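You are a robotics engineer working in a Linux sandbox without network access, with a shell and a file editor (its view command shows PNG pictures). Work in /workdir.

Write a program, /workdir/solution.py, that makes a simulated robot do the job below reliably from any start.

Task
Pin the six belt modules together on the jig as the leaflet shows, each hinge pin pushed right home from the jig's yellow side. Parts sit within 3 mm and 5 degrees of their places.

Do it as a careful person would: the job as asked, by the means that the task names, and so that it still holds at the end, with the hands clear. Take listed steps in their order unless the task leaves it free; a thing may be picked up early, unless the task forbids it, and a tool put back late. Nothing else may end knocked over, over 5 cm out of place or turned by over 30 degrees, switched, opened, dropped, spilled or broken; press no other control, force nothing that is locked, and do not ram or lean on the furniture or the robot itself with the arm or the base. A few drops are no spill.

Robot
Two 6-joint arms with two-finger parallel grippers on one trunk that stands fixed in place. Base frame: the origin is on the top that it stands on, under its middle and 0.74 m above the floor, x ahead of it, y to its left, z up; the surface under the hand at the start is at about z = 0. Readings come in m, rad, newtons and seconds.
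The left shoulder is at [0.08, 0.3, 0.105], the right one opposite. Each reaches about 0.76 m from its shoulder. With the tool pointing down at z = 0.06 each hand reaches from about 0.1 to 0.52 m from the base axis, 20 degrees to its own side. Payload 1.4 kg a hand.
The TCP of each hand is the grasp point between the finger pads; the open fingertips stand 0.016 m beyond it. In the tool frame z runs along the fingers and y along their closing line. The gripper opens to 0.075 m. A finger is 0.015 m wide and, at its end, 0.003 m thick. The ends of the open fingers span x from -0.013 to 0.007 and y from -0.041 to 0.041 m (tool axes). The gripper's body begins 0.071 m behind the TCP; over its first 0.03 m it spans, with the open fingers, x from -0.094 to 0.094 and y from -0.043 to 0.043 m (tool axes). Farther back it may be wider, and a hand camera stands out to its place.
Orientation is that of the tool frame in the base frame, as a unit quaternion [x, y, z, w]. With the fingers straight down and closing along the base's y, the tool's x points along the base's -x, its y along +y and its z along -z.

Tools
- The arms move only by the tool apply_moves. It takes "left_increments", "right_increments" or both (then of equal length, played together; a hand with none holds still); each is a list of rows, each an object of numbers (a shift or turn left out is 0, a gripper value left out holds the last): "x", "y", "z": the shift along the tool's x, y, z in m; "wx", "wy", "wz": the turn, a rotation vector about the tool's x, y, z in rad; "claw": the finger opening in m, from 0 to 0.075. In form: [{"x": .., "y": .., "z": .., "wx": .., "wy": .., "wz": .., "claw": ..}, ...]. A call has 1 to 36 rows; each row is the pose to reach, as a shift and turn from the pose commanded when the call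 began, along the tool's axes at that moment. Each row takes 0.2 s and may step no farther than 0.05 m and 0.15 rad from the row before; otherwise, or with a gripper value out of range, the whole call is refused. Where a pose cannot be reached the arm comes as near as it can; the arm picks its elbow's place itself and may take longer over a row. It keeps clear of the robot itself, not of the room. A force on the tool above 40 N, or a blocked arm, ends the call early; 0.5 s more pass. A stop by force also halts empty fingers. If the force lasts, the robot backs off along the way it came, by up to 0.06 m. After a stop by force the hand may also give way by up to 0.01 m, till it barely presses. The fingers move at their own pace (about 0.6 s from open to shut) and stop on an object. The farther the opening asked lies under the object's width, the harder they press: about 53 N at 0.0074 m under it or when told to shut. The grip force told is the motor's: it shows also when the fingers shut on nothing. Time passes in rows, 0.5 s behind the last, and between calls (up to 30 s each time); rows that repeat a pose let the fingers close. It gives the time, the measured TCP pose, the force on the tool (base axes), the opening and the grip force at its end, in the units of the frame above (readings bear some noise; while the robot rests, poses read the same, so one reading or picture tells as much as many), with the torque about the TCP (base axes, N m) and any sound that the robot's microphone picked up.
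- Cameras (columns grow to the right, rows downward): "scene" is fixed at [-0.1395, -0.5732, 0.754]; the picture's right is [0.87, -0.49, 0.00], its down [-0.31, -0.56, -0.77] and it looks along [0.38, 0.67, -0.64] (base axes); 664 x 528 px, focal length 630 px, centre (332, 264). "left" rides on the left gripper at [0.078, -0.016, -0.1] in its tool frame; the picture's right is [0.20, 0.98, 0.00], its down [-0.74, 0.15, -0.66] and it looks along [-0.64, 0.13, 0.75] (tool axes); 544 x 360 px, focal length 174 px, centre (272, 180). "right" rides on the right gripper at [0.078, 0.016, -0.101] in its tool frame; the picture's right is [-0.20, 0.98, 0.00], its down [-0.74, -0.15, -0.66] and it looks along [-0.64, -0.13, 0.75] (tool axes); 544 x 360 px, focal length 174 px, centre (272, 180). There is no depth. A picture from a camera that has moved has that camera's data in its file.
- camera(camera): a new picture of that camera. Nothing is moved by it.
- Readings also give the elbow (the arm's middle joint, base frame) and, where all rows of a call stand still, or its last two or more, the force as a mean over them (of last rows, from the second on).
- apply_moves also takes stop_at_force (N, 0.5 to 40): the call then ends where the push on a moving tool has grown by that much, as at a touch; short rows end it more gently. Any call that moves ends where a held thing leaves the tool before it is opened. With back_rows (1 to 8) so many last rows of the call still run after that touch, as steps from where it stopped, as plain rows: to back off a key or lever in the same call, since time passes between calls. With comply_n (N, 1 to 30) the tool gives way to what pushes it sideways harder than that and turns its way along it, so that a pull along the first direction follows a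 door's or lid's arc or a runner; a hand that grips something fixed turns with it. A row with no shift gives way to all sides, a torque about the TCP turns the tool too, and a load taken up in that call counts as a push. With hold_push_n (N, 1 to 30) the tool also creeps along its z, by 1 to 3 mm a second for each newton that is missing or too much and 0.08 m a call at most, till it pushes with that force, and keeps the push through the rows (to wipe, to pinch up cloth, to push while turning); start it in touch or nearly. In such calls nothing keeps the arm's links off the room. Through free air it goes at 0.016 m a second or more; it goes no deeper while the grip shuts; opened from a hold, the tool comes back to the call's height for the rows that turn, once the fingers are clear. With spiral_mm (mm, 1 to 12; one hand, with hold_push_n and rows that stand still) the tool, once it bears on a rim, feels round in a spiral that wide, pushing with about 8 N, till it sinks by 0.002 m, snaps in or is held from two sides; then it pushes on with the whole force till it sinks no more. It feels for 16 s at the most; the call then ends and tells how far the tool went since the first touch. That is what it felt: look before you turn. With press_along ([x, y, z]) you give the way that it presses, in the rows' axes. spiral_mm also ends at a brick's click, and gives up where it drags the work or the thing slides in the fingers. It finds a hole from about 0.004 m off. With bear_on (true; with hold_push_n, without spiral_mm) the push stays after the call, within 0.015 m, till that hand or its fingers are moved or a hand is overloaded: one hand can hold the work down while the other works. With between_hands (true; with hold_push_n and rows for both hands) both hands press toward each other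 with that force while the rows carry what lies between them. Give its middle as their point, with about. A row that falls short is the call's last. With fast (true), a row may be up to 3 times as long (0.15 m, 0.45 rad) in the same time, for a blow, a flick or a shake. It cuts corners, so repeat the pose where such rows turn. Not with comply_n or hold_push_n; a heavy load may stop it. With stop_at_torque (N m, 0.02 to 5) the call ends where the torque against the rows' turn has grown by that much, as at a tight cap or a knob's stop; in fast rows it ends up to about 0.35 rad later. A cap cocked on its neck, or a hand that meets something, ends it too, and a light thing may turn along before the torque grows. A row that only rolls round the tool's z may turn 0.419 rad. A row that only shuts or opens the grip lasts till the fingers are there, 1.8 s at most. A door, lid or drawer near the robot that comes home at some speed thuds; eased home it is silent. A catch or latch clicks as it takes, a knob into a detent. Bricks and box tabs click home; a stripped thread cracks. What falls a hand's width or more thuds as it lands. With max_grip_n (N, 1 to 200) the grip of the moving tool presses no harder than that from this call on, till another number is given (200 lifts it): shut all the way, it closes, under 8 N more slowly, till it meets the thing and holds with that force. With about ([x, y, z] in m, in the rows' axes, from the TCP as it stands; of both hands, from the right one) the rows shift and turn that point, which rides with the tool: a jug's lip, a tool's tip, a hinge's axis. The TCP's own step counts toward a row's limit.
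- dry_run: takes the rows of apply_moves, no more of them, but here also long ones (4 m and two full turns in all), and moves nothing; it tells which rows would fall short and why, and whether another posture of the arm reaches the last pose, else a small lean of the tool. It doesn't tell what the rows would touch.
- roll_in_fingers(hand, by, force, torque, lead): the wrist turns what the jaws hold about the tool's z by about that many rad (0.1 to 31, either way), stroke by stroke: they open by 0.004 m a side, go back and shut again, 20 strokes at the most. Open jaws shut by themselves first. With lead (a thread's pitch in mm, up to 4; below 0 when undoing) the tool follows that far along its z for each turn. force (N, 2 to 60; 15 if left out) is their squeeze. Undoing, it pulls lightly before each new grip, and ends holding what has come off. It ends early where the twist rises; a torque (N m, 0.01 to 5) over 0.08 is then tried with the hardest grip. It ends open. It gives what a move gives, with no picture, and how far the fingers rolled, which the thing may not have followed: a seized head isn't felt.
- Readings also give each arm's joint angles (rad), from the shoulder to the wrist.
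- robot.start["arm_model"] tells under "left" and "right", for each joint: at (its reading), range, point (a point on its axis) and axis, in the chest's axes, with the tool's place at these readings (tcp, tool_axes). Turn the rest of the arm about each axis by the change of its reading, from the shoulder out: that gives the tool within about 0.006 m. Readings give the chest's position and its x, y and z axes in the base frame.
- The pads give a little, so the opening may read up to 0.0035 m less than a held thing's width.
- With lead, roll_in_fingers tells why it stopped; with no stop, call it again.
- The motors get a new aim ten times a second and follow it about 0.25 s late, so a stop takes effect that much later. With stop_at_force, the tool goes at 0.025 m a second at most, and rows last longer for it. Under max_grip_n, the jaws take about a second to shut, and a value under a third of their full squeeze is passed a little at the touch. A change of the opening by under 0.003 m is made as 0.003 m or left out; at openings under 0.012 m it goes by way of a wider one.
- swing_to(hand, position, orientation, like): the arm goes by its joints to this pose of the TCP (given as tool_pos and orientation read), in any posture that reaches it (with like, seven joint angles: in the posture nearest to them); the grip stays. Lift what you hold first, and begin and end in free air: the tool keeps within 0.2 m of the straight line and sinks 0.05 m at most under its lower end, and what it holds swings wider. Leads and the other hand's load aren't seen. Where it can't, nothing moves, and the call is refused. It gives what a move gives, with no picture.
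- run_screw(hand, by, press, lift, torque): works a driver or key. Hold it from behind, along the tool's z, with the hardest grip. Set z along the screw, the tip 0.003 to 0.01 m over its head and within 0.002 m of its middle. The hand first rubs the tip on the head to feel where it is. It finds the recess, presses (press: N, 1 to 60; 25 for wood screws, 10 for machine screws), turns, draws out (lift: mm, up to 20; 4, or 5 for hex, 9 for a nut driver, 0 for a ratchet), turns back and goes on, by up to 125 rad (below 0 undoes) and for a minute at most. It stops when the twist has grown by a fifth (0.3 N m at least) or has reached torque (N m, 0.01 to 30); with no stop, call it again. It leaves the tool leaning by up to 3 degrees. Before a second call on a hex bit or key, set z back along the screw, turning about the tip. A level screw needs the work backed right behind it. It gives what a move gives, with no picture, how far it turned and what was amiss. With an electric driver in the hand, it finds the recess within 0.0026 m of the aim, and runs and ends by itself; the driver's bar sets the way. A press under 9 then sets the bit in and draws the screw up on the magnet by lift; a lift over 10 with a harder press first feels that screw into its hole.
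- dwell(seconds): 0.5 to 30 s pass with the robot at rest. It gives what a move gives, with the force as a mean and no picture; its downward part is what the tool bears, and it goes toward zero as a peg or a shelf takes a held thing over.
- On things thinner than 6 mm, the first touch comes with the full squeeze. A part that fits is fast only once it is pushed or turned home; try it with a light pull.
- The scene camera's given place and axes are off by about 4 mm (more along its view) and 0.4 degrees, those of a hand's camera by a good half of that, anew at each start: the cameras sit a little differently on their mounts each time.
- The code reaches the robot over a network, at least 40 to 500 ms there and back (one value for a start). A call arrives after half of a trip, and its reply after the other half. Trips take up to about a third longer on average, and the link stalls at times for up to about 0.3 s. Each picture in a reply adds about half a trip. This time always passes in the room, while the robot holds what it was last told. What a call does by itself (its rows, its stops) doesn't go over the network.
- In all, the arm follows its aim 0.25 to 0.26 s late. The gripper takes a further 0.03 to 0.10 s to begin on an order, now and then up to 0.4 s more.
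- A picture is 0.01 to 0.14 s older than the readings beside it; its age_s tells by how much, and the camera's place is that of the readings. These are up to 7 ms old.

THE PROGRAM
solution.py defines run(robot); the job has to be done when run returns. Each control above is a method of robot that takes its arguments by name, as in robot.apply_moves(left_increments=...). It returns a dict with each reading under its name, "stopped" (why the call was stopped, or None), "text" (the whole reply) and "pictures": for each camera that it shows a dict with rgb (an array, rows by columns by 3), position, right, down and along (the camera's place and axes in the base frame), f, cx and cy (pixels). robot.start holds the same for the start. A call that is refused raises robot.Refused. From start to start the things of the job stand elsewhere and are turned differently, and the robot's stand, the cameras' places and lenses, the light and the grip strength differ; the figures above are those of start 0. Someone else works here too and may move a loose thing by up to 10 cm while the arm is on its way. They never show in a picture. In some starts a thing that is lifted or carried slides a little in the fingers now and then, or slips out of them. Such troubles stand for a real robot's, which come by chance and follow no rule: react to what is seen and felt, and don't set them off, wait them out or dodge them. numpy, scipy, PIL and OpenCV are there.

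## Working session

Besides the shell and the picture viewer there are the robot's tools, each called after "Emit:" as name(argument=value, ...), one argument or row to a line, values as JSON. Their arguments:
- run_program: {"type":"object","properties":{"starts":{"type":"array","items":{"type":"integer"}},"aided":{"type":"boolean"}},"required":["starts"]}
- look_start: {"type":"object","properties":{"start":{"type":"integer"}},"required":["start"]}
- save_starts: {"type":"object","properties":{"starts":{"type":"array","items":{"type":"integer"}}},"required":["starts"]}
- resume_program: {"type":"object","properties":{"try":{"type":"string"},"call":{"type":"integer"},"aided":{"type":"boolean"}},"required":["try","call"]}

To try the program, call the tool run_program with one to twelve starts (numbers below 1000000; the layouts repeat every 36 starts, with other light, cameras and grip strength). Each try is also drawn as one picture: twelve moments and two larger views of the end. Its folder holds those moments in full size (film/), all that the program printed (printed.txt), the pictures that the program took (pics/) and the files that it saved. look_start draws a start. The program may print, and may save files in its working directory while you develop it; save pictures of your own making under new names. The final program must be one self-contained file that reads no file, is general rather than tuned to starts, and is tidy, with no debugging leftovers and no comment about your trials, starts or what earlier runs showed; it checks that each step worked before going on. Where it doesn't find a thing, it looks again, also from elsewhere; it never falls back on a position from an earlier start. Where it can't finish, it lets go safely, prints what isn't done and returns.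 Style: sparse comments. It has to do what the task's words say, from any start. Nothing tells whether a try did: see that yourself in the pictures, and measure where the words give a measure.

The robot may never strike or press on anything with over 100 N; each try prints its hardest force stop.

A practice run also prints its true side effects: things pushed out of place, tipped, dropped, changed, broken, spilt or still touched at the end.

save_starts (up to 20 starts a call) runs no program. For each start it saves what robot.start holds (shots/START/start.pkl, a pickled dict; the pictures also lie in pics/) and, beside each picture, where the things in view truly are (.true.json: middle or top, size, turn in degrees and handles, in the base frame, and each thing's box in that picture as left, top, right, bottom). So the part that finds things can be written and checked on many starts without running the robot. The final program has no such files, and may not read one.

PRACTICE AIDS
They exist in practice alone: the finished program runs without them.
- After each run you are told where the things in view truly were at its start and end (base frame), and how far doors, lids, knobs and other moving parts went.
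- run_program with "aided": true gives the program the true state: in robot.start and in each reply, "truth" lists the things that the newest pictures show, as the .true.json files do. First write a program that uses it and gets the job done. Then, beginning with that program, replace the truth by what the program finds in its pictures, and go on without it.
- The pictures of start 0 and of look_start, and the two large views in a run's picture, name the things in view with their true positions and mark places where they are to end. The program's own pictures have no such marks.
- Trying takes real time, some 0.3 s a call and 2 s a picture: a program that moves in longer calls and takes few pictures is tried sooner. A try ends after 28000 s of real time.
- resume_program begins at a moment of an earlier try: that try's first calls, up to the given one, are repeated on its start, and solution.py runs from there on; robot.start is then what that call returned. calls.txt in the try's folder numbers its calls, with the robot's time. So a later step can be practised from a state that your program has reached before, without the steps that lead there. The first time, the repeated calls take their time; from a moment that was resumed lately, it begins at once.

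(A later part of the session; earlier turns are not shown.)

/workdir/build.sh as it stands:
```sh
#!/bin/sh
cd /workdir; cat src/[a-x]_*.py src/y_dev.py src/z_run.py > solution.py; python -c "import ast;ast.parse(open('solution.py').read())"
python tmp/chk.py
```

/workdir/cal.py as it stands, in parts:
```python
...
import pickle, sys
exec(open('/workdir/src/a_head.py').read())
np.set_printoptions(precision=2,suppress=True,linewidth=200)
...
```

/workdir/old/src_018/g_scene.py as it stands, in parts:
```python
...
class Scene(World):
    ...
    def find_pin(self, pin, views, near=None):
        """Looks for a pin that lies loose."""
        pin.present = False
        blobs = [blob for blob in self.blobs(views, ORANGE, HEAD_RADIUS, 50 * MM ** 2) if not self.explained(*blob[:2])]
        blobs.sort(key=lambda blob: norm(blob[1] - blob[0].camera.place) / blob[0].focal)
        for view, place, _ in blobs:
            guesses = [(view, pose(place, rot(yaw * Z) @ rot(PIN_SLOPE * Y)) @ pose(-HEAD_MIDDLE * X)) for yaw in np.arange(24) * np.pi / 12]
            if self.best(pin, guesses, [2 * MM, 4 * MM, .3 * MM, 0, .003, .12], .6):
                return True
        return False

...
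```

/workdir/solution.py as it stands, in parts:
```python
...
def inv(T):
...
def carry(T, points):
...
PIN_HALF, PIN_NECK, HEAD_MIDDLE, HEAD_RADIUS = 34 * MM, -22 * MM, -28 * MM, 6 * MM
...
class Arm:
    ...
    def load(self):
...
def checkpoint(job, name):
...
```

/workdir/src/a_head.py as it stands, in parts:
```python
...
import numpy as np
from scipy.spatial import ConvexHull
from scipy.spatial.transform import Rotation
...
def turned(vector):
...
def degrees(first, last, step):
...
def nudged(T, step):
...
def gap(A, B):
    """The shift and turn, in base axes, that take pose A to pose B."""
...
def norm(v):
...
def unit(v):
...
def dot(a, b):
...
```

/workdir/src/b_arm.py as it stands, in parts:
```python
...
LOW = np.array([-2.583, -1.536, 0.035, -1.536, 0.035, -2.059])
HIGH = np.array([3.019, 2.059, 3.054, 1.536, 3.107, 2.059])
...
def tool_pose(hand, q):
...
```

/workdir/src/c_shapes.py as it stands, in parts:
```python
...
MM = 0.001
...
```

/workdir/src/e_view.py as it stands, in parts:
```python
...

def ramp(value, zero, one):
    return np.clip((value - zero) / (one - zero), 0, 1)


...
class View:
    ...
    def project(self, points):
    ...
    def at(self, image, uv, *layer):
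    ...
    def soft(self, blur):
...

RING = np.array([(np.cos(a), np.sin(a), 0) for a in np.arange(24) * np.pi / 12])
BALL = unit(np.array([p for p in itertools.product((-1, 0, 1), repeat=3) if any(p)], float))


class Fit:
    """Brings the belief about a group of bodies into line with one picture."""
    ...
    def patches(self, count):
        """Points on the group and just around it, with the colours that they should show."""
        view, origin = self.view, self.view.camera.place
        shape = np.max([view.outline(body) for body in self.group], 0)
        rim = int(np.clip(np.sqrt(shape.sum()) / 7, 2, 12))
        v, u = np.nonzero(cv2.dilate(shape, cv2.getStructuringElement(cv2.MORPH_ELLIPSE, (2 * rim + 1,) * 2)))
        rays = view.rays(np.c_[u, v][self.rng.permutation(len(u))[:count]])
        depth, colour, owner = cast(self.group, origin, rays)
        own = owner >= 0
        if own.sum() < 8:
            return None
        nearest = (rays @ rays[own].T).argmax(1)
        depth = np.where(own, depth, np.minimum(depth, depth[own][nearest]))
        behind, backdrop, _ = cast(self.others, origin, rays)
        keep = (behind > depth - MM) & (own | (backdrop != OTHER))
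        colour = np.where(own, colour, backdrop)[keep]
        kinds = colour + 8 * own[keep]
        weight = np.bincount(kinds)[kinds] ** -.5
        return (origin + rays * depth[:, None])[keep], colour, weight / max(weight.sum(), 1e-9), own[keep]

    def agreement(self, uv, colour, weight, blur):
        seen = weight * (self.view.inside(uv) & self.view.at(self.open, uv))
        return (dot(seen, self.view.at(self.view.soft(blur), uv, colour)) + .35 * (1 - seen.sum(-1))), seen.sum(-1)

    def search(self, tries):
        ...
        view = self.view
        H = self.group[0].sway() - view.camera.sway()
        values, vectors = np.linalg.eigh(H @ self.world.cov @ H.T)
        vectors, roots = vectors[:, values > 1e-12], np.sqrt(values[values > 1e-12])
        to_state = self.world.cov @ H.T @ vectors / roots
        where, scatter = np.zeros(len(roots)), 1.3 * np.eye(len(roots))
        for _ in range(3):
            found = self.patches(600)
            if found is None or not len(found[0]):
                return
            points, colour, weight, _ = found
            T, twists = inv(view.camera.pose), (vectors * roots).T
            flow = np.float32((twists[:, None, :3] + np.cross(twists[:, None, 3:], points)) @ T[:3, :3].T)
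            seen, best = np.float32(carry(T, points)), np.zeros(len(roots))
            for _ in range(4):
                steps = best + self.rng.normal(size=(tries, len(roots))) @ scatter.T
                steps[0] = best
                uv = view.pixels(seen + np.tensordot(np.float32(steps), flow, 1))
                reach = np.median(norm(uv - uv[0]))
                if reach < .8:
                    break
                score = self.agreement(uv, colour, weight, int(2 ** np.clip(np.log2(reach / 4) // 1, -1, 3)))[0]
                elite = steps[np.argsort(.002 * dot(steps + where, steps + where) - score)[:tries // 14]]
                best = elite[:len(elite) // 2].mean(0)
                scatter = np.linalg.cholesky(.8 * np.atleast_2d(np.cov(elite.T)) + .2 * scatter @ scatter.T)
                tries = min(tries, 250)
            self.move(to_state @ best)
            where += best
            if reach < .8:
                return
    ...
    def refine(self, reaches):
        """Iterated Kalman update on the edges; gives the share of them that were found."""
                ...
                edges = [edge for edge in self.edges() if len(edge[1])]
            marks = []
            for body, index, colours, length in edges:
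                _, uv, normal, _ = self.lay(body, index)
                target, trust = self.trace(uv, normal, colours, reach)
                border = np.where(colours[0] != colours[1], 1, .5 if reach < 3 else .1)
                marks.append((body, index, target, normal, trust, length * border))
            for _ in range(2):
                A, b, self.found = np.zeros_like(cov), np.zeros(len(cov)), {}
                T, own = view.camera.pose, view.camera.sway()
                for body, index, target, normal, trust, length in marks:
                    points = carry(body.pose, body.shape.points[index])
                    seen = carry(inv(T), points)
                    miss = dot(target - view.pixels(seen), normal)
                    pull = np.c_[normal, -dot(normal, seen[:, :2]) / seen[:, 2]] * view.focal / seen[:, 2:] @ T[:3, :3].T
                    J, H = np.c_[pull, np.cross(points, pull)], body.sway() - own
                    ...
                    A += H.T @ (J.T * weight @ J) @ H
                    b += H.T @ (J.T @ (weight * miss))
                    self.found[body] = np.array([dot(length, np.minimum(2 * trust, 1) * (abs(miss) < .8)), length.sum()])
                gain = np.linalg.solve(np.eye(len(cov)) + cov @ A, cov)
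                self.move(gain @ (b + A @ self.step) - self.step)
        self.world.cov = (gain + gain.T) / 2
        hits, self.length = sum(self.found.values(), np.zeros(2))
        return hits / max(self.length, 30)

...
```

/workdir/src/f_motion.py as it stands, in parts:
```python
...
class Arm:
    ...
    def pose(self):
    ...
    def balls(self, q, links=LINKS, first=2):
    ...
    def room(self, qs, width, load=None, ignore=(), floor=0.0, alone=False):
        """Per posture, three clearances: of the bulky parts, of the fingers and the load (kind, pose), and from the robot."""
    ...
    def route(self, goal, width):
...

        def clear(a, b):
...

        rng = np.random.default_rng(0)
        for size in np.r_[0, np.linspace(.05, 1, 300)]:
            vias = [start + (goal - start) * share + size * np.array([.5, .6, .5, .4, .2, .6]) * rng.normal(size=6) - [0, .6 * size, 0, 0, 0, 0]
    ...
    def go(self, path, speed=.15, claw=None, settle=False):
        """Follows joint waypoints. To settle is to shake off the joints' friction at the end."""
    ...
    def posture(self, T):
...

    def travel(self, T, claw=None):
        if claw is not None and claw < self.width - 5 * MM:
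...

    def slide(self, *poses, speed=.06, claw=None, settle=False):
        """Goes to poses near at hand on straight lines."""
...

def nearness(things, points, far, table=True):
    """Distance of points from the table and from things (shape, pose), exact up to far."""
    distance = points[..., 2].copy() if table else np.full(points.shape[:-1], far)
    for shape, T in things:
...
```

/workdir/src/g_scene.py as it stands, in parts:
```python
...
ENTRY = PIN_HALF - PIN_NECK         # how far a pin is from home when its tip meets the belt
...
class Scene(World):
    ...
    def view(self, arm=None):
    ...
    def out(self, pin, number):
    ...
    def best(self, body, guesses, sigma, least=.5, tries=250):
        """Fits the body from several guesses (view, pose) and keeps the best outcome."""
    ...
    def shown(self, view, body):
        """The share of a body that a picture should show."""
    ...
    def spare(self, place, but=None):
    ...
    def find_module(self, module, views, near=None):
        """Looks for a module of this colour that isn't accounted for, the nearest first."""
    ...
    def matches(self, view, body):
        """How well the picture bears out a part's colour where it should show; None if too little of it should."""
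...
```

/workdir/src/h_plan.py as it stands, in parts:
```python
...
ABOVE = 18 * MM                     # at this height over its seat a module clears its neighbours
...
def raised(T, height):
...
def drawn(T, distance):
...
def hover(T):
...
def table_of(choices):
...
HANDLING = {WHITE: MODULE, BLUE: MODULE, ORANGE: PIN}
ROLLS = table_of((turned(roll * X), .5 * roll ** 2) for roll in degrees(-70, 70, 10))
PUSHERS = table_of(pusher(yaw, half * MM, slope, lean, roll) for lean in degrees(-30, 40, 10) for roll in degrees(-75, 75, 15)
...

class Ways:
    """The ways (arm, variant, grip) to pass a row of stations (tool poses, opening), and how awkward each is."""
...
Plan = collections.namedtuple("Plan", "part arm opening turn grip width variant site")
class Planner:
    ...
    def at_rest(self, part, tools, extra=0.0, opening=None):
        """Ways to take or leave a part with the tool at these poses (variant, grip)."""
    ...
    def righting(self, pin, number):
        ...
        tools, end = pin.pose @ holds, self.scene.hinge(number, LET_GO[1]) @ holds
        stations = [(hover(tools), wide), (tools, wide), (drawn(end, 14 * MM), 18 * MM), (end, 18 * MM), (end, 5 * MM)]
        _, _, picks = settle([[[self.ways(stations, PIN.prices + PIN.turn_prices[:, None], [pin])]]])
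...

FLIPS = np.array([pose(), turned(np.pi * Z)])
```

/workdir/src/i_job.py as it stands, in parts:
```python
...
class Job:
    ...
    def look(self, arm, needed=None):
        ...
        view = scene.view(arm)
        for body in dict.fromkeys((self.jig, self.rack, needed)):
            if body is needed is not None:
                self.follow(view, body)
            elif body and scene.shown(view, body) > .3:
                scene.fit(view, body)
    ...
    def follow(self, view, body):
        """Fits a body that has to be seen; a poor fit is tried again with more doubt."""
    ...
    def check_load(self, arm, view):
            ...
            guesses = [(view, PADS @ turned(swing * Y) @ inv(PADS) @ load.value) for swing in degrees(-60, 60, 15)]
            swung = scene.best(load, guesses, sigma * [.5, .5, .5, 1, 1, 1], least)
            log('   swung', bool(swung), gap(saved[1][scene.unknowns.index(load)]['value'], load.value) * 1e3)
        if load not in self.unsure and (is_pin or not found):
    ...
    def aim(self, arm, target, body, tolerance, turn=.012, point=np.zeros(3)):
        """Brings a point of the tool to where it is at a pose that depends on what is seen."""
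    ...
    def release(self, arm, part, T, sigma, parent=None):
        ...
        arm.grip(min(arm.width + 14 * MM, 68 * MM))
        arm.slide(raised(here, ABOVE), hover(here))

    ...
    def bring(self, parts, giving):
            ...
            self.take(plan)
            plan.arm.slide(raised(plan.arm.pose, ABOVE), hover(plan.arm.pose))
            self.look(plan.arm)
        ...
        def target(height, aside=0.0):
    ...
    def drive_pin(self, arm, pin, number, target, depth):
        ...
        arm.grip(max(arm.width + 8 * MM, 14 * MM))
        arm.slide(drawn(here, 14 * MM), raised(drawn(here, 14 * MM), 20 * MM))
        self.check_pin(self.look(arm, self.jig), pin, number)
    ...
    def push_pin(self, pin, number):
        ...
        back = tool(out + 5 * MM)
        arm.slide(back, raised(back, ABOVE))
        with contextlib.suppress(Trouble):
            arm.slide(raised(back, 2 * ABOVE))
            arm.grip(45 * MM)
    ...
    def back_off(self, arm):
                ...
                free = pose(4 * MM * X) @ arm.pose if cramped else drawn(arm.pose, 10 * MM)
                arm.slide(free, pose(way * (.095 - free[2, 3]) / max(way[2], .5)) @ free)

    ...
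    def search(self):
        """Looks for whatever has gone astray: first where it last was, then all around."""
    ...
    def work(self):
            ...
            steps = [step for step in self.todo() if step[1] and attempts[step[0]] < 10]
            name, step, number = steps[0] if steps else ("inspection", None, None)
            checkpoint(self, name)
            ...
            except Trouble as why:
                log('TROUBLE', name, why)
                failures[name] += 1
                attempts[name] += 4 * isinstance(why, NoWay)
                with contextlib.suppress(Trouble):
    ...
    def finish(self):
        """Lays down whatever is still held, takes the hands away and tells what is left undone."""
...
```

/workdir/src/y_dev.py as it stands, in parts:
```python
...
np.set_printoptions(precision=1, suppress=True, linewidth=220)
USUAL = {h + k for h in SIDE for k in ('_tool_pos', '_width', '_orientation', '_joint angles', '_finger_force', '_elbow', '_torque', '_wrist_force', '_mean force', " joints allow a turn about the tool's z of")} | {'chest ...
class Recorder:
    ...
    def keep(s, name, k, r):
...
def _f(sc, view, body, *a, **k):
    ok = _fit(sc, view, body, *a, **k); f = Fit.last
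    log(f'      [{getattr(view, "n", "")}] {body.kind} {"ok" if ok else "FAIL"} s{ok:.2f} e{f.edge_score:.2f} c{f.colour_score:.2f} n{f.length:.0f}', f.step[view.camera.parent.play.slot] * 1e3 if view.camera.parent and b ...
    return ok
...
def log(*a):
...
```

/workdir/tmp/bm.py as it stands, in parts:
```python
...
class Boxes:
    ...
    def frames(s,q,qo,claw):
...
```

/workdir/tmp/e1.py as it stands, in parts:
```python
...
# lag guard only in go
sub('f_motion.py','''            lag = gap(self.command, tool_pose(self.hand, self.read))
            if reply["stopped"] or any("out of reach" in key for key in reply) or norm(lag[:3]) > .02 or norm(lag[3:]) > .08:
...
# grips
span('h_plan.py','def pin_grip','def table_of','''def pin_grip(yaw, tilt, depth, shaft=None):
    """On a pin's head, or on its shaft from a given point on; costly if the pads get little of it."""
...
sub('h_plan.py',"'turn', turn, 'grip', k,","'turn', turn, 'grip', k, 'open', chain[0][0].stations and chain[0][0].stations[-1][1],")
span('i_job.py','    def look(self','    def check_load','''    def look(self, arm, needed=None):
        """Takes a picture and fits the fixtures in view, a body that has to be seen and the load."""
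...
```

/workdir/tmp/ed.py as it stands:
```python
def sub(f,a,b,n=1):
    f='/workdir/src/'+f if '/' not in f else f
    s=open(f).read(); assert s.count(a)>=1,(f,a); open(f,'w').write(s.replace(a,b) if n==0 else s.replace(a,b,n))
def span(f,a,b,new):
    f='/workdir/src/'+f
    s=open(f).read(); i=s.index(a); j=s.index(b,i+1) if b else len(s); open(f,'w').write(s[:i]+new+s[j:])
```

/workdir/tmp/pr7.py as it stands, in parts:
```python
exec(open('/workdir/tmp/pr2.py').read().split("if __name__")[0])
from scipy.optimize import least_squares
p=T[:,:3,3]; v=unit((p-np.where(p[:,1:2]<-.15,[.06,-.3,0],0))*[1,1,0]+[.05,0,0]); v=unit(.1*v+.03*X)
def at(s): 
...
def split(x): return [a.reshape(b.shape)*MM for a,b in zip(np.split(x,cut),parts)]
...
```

```bash
cd /workdir && python - <<'E'
import sys; sys.path.insert(0,'tmp')
from ed import *
sub('a_head.py', "from scipy.spatial import ConvexHull", "from scipy.optimize import least_squares\nfrom scipy.spatial import ConvexHull")
sub('f_motion.py', '''    def travel(self, T, claw=None):''', '''    def nearest(self, T):
        """The posture within the joints' limits that comes nearest to a pose; the tool leans if it has to."""
        low, high = LOW + self.offset + .01, HIGH + self.offset - .01
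        return least_squares(lambda q: gap(tool_pose(self.hand, q), T) * np.repeat([100, 3], 3),
                             np.clip(self.q, low + .001, high - .001), bounds=(low, high)).x

    def travel(self, T, claw=None):''')
span('f_motion.py', '    def slide(self', '\n\ndef nearness', '''    def line(self, poses):
        """Poses on straight lines from the present one through the given ones."""
        for A, B in zip((self.pose, *poses), poses):
            count = int(norm(gap(A, B)[:3]) / .03) + 1
            yield from (nudged(A, gap(A, B) * (k + 1) / count) for k in range(count))

    def slide(self, *poses, speed=.06, settle=False):
        self.go([self.posture(T) for T in self.line(poses)], speed, settle=settle)

    def withdraw(self, *poses):
        self.go([self.nearest(T) for T in self.line(poses)], .06)
''')
sub('i_job.py', "arm.slide(raised(here, ABOVE), hover(here))", "arm.withdraw(raised(here, ABOVE), hover(here))")
sub('i_job.py', "plan.arm.slide(raised(plan.arm.pose, ABOVE), hover(plan.arm.pose))", "plan.arm.withdraw(raised(plan.arm.pose, ABOVE), hover(plan.arm.pose))")
sub('i_job.py', "arm.slide(drawn(here, 14 * MM), raised(drawn(here, 14 * MM), 20 * MM))", "arm.withdraw(drawn(here, 14 * MM), raised(drawn(here, 14 * MM), 20 * MM))")
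sub('i_job.py', "arm.slide(back, raised(back, ABOVE))", "arm.withdraw(back, raised(back, ABOVE))")
sub('i_job.py', "arm.slide(raised(back, 2 * ABOVE))", "arm.withdraw(raised(back, 2 * ABOVE))")
sub('i_job.py', "arm.slide(free, pose(way", "arm.withdraw(free, pose(way")
sub('i_job.py', '''        for body in dict.fromkeys((self.jig, self.rack, needed)):
            if body is needed is not None:
                self.follow(view, body)
            elif body and scene.shown(view, body) > .3:''', '''        for body in dict.fromkeys((self.jig, self.rack, needed or self.jig)):
            if body is needed:
                self.follow(view, body)
            elif scene.shown(view, body) > .3:''')
sub('i_job.py', "            swung = scene.best(load", "            scene.best(load")
sub('i_job.py', "log('   swung', bool(swung), gap(", "log('   swung', gap(")
# Fit
sub('e_view.py', "A, b, self.found = np.zeros_like(cov), np.zeros(len(cov)), {}", "A, b, hits, total = np.zeros_like(cov), np.zeros(len(cov)), 0.0, 0.0")
sub('e_view.py', "                    self.found[body] = np.array([dot(length, np.minimum(2 * trust, 1) * (abs(miss) < .8)), length.sum()])\n",
 "                    hits += dot(length, np.minimum(2 * trust, 1) * (abs(miss) < .8))\n                    total += length.sum()\n")
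span('e_view.py', "        hits, self.length = sum(", None, '''        return hits / max(total, 30)

    def colour_score(self):
        """How well the colours on the group and around it bear the belief out."""
        found = self.patches(1200)
        if found is None:
            return 0.0
        points, colour, weight, own = found
        uv, scores = self.view.project(points), []
        for part in (own, ~own):
            seen = weight * part * self.view.at(self.open, uv)
            scores.append((dot(seen, self.view.at(self.view.maps, uv, colour)) + 1e-4) / (seen.sum() + 2e-4))
        return min(scores[0], np.mean(scores))

    def run(self, tries=250):
        """Fits, and gives a score from 0 to 1."""
        if tries:
            self.search(tries)
        return np.sqrt(self.refine((4, 3, 2, 1.5)) * self.colour_score())
''')
sub('e_view.py', '''        if own.sum() < 8:
            return None
''', '''        if own.sum() < 8:
            return None
''')
sub('e_view.py', '''        colour = np.where(own, colour, backdrop)[keep]
''', '''        if not keep.any():
            return None
        colour = np.where(own, colour, backdrop)[keep]
''')
sub('e_view.py', "weight / max(weight.sum(), 1e-9), own[keep]", "weight / weight.sum(), own[keep]")
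sub('e_view.py', "if found is None or not len(found[0]):", "if found is None:")
sub('e_view.py', '''RING = np.array([(np.cos(a), np.sin(a), 0) for a in np.arange(24) * np.pi / 12])
BALL = unit(np.array([p for p in itertools.product((-1, 0, 1), repeat=3) if any(p)], float))


''', '')
sub('e_view.py', '''def ramp(value''', '''RING = np.array([(np.cos(a), np.sin(a), 0) for a in degrees(0, 345, 15)])
BALL = unit(np.array([p for p in itertools.product((-1, 0, 1), repeat=3) if any(p)], float))
EDGE_NOISE = 2.0    # px, for one px of edge; generous, since neighbours err alike


def ramp(value''')
sub('e_view.py', '''        return (dot(seen, self.view.at(self.view.soft(blur), uv, colour)) + .35 * (1 - seen.sum(-1))), seen.sum(-1)''',
 '''        return dot(seen, self.view.at(self.view.soft(blur), uv, colour)) + .35 * (1 - seen.sum(-1))''')
sub('e_view.py', "-1, 3)))[0]", "-1, 3)))")
sub('h_plan.py', "\n\nFLIPS = np.array([pose(), turned(np.pi * Z)])\n", "")
sub('h_plan.py', "ROLLS = table_of(", "FLIPS = np.array([pose(), turned(np.pi * Z)])\nROLLS = table_of(")
sub('y_dev.py', " e{f.edge_score:.2f} c{f.colour_score:.2f} n{f.length:.0f}'", "'")
sub('y_dev.py', "{'chest position',", "{'head pan, tilt', 'chest position',")
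E
grep -n "slide(.*claw" src/*.py; grep -n "agreement\|near=None\|near is" src/*.py; tail -c 300 src/h_plan.py | cat -A | tail -3; ./build.sh
```

```text
src/e_view.py:162:    def agreement(self, uv, colour, weight, blur):
src/e_view.py:189:                score = self.agreement(uv, colour, weight, int(2 ** np.clip(np.log2(reach / 4) // 1, -1, 3)))
src/g_scene.py:224:    def find_module(self, module, views, near=None):
src/g_scene.py:228:        blobs.sort(key=lambda blob: norm(blob[1] - (blob[0].camera.place if near is None else near)) / blob[0].focal)
src/g_scene.py:230:            if self.spare(place) and (near is None or norm(place - near) < .15):
            return Plan(part, arms[a], None, None, None, None, variant, site)$
        tools, opening = chain[0][0].stations[-1]$
        return Plan(part, arms[a], opening, inv(part.pose) @ tools[turn, k] @ inv(grips[k]), grips[k], handling.widths[k], variant, site)$
```

```bash
cd /workdir && python - <<'E'
import sys; sys.path.insert(0,'tmp')
from ed import *
sub('g_scene.py', "def find_module(self, module, views, near=None):", "def find_module(self, module, views):")
sub('g_scene.py', "norm(blob[1] - (blob[0].camera.place if near is None else near)) / blob[0].focal)", "norm(blob[1] - blob[0].camera.place) / blob[0].focal)")
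sub('g_scene.py', "if self.spare(place) and (near is None or norm(place - near) < .15):", "if self.spare(place):")
sub('i_job.py', "                log('TROUBLE', name, why)\n", "                log('TROUBLE', name, why)\n                print(f\"Setback while {name}: {why}.\")\n")
sub('i_job.py', '("inspection", None, None)', '("the belt is not checked", None, None)')
E
cat > src/final_head.txt <<'E'
"""Pins six belt modules together on a jig.

Shapes of the parts are fitted to the cameras' pictures, which also tells how far the arms stand from their readings.
Each step is planned among the known things, steered by the hand's camera and checked before the next one.
"""
E
cat > src/final_run.txt <<'E'


def run(robot):
    job = Job(robot)
    try:
        job.work()
    except Trouble as why:
        print(f"Stopped: {why}.")
    finally:
        job.finish()
E
cat > final.sh <<'E'
#!/bin/sh
cd /workdir; cat src/final_head.txt src/[a-x]_*.py src/final_run.txt | grep -v '^ *log(\|^ *checkpoint(' > solution.py
python tmp/chk.py; grep -n 'log(\|checkpoint' solution.py | grep -v 'np.log'; awk 'length>140' solution.py | wc -l; wc -l solution.py
E
chmod +x final.sh; ./final.sh; awk 'length>132 {print FILENAME": "FNR": "length": "$0}' solution.py; python -m pyflakes solution.py 2>&1 | head
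```

```text
2
2070 solution.py
solution.py: 695: 133: TORSO = beads([(0, 0, 10, 58), (0, 0, 20, 58), 2], [(0, 0, 60, 40), (-8, 0, 90, 40), 2], [(-14, 0, 110, 28), (-155, 0, 560, 28), 14])
solution.py: 798: 140:         places = np.concatenate([carry(frames[..., k, :, :], balls[:, :3] * [1, self.side, 1]) for k, balls in enumerate(links, first)], -2)
solution.py: 852: 144:             vias = [start + (goal - start) * share + size * np.array([.5, .6, .5, .4, .2, .6]) * rng.normal(size=6) - [0, .6 * size, 0, 0, 0, 0]
solution.py: 1096: 133:         return np.min([max(x + .46, .56) - points[..., 0], max(y + half, .47) - points[..., 1], points[..., 1] - min(y - half, -.47),
solution.py: 1410: 139:                np.array([pose([PIN_HALF, 0, 2.2 * MM], rot((PIN_SLOPE + lean) * Y)) @ pose(-PIN_HALF * X) for lean in degrees(0, 60, 20)]),
solution.py: 1444: 149:         cost = 2 * ramp(spare, .15, 0) ** 2 + stretch ** 2 + ramp(room[[0, 1, 2, 2]].T, np.array([.025, .003, .035, .013]), 0) ** 2 @ [3, 1.5, 3, 12]
solution.py: 1513: 137:             found.append(self.at_rest(part, (part.pose @ turns)[:, None] @ handling.grips, np.where(play > MM, prices, np.inf), opening))
solution.py: 1527: 133:         stations = [(raised(front, ABOVE), 12 * MM), (front, 12 * MM), (drawn(end, 14 * MM), 18 * MM), (end, 18 * MM), (end, 5 * MM)]
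solution.py: 1603: 137:         return Plan(part, arms[a], opening, inv(part.pose) @ tools[turn, k] @ inv(grips[k]), grips[k], handling.widths[k], variant, site)
solution.py: 1678: 137:         if found and (slid < 2.2 or is_pin and found < stayed + .15) or not (found or is_pin) and (scene.matches(view, load) or 1) > .45:
solution.py: 1863: 135:             self.aim(arm, lambda: target(ENTRY + 5 * MM), self.jig, np.array([1.5, .7, .7]) * MM, .015, carry(pin.value, PIN_HALF * X))
python3.13: No module named pyflakes
```

```bash
cd /workdir && python - <<'E'
import sys; sys.path.insert(0,'tmp')
from ed import *
sub('f_motion.py', "[(0, 0, 60, 40), (-8, 0, 90, 40), 2], [(-14,", "[(0, 0, 60, 40), (-8, 0, 90, 40), 2],\n              [(-14,")
sub('f_motion.py', "        places = np.concatenate([carry(frames[..., k, :, :], balls[:, :3] * [1, self.side, 1]) for k, balls in enumerate(links, first)], -2)",
 "        places = np.concatenate([carry(frames[..., k, :, :], balls[:, :3] * [1, self.side, 1])\n                                 for k, balls in enumerate(links, first)], -2)")
sub('f_motion.py', "        rng = np.random.default_rng(0)\n        for size", "        rng, scatter, rise = np.random.default_rng(0), np.array([.5, .6, .5, .4, .2, .6]), [0, -.6, 0, 0, 0, 0]\n        for size")
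sub('f_motion.py', "size * np.array([.5, .6, .5, .4, .2, .6]) * rng.normal(size=6) - [0, .6 * size, 0, 0, 0, 0]", "size * (scatter * rng.normal(size=6) + rise)")
sub('g_scene.py', "max(y + half, .47) - points[..., 1], points[..., 1] - min(y - half, -.47),\n                       norm(", "max(y + half, .47) - points[..., 1],\n                       points[..., 1] - min(y - half, -.47), norm(")
sub('h_plan.py', "@ pose(-PIN_HALF * X) for lean in degrees(0, 60, 20)]),", "@ pose(-PIN_HALF * X)\n                         for lean in degrees(0, 60, 20)]),")
sub('h_plan.py', "        cost = 2 * ramp(spare, .15, 0) ** 2 + stretch ** 2 + ramp(room[[0, 1, 2, 2]].T, np.array([.025, .003, .035, .013]), 0) ** 2 @ [3, 1.5, 3, 12]",
 "        squeeze = ramp(room[[0, 1, 2, 2]].T, np.array([.025, .003, .035, .013]), 0) ** 2 @ [3, 1.5, 3, 12]\n        cost = 2 * ramp(spare, .15, 0) ** 2 + stretch ** 2 + squeeze")
sub('h_plan.py', "            found.append(self.at_rest(part, (part.pose @ turns)[:, None] @ handling.grips, np.where(play > MM, prices, np.inf), opening))",
 "            tools = (part.pose @ turns)[:, None] @ handling.grips\n            found.append(self.at_rest(part, tools, np.where(play > MM, prices, np.inf), opening))")
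sub('h_plan.py', "(front, 12 * MM), (drawn(end, 14 * MM), 18 * MM), (end, 18 * MM), (end, 5 * MM)]", "(front, 12 * MM), *letting_go(end)]")
sub('h_plan.py', "(tools, wide), (drawn(end, 14 * MM), 18 * MM), (end, 18 * MM), (end, 5 * MM)]", "(tools, wide), *letting_go(end)]")
sub('h_plan.py', "class Ways:", 'def letting_go(tools):\n    return (drawn(tools, 14 * MM), 18 * MM), (tools, 18 * MM), (tools, 5 * MM)\n\n\nclass Ways:')
sub('h_plan.py', "        return Plan(part, arms[a], opening, inv(part.pose) @ tools[turn, k] @ inv(grips[k]), grips[k], handling.widths[k], variant, site)",
 "        turn = inv(part.pose) @ tools[turn, k] @ inv(grips[k])\n        return Plan(part, arms[a], opening, turn, grips[k], handling.widths[k], variant, site)")
sub('i_job.py', "        if found and (slid < 2.2 or is_pin and found < stayed + .15) or not (found or is_pin) and (scene.matches(view, load) or 1) > .45:\n",
 "        if found:\n            unmoved = slid < 2.2 or (is_pin and found < stayed + .15)\n        else:\n            unmoved = not is_pin and (scene.matches(view, load) or 1) > .45\n        if unmoved:\n")
sub('i_job.py', "            self.aim(arm, lambda: target(ENTRY + 5 * MM), self.jig, np.array([1.5, .7, .7]) * MM, .015, carry(pin.value, PIN_HALF * X))",
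 "            tip = carry(pin.value, PIN_HALF * X)\n            self.aim(arm, lambda: target(ENTRY + 5 * MM), self.jig, np.array([1.5, .7, .7]) * MM, .015, tip)")
E
./final.sh; awk 'length>132' solution.py | wc -l; grep -n '#' solution.py | grep -v '# --' | cut -c1-170
```

```text
0
2085 solution.py
0
78:# Joint values are those of the left arm; the right arm is its mirror image.
263:BELT = (WHITE, BLUE, WHITE, WHITE, BLUE, WHITE)     # the leaflet's order, from the left
393:EDGE_NOISE = 2.0    # px, for one px of edge; generous, since neighbours err alike
694:# Balls that fill the trunk and the links, each in its own frame; the gripper's are in the tool's.
704:# The robot itself keeps these shells of the same links and of a finger off the rounded boxes (centre, half size, radius)
705:# of each arm's foot, turret and upper arm, of the trunk and of its mast.
725:BRISK = 0.19                                                    # m / s
726:STIFFNESS = np.array([80, 80, 80, 10, 10, 10])                  # N m / rad
727:FRICTION = np.array([.003, .0055, .005, .004, .003, .004])       # rad by which a moving joint trails
728:BIAS = np.array([.02, .02, .02, .04, .04, .04])                 # how far the joints truly stand from their readings
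729:PLAY = np.array([.003, .004, .004, .006, .006, .006])           # the part of that which changes with posture
1029:PIN_SLOPE = .068                    # of a pin that lies on the table
1030:ENTRY = PIN_HALF - PIN_NECK         # how far a pin is from home when its tip meets the belt
1347:ABOVE = 18 * MM                     # at this height over its seat a module clears its neighbours
1348:LET_GO = np.array([22, 28, 31.5, 34.5, 38]) * MM    # how far from home a pin may be left
1349:TIPPING = 36.5 * MM                 # farther out than this, it tips a module that isn't pinned on its other side
1402:# Grips with their prices and widths, turns of the part under the hand, openings to come with, and ways to be laid down.
1634:        self.unsure = set()     # parts whose pose between the pads is not to be trusted
```

```bash
cd /workdir && cp solution.py old/final_039.py && python - <<'E'
import glob, json, cv2, numpy as np
tiles=[]; seen=set()
for d in sorted(glob.glob('shots/*'), key=lambda s:int(s.split('/')[-1])):
    n=int(d.split('/')[-1]); best=None
    for f in glob.glob(d+'/pics/*.true.json')+glob.glob(d+'/*.true.json'):
        J=json.load(open(f)); J=J if isinstance(J,list) else next(v for v in J.values() if isinstance(v,list))
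        for t in J:
            if 'leaflet' in str(t.get('name','')):
                b=t['box']; a=(b[2]-b[0])*(b[3]-b[1])*(3 if 'scene' in f else 1)
                if best is None or a>best[0]: best=(a,f.replace('.true.json','.png'),b)
    if best and len(tiles)<30:
        im=cv2.imread(best[1]); l,t,r,b=map(int,best[2]); c=im[max(t,0):b,max(l,0):r]
        if c.size>3000:
            c=cv2.resize(c,(300,220),interpolation=cv2.INTER_CUBIC); cv2.putText(c,str(n),(3,18),0,.6,(0,0,255),2); tiles.append(c)
while len(tiles)%6: tiles.append(tiles[0]*0)
cv2.imwrite('tmp/a.png',np.vstack([np.hstack(tiles[i:i+6]) for i in range(0,len(tiles),6)])); print(len(tiles))
E
```

```text
Traceback (most recent call last):
  File "<stdin>", line 9, in <module>
KeyError: 'box'
```

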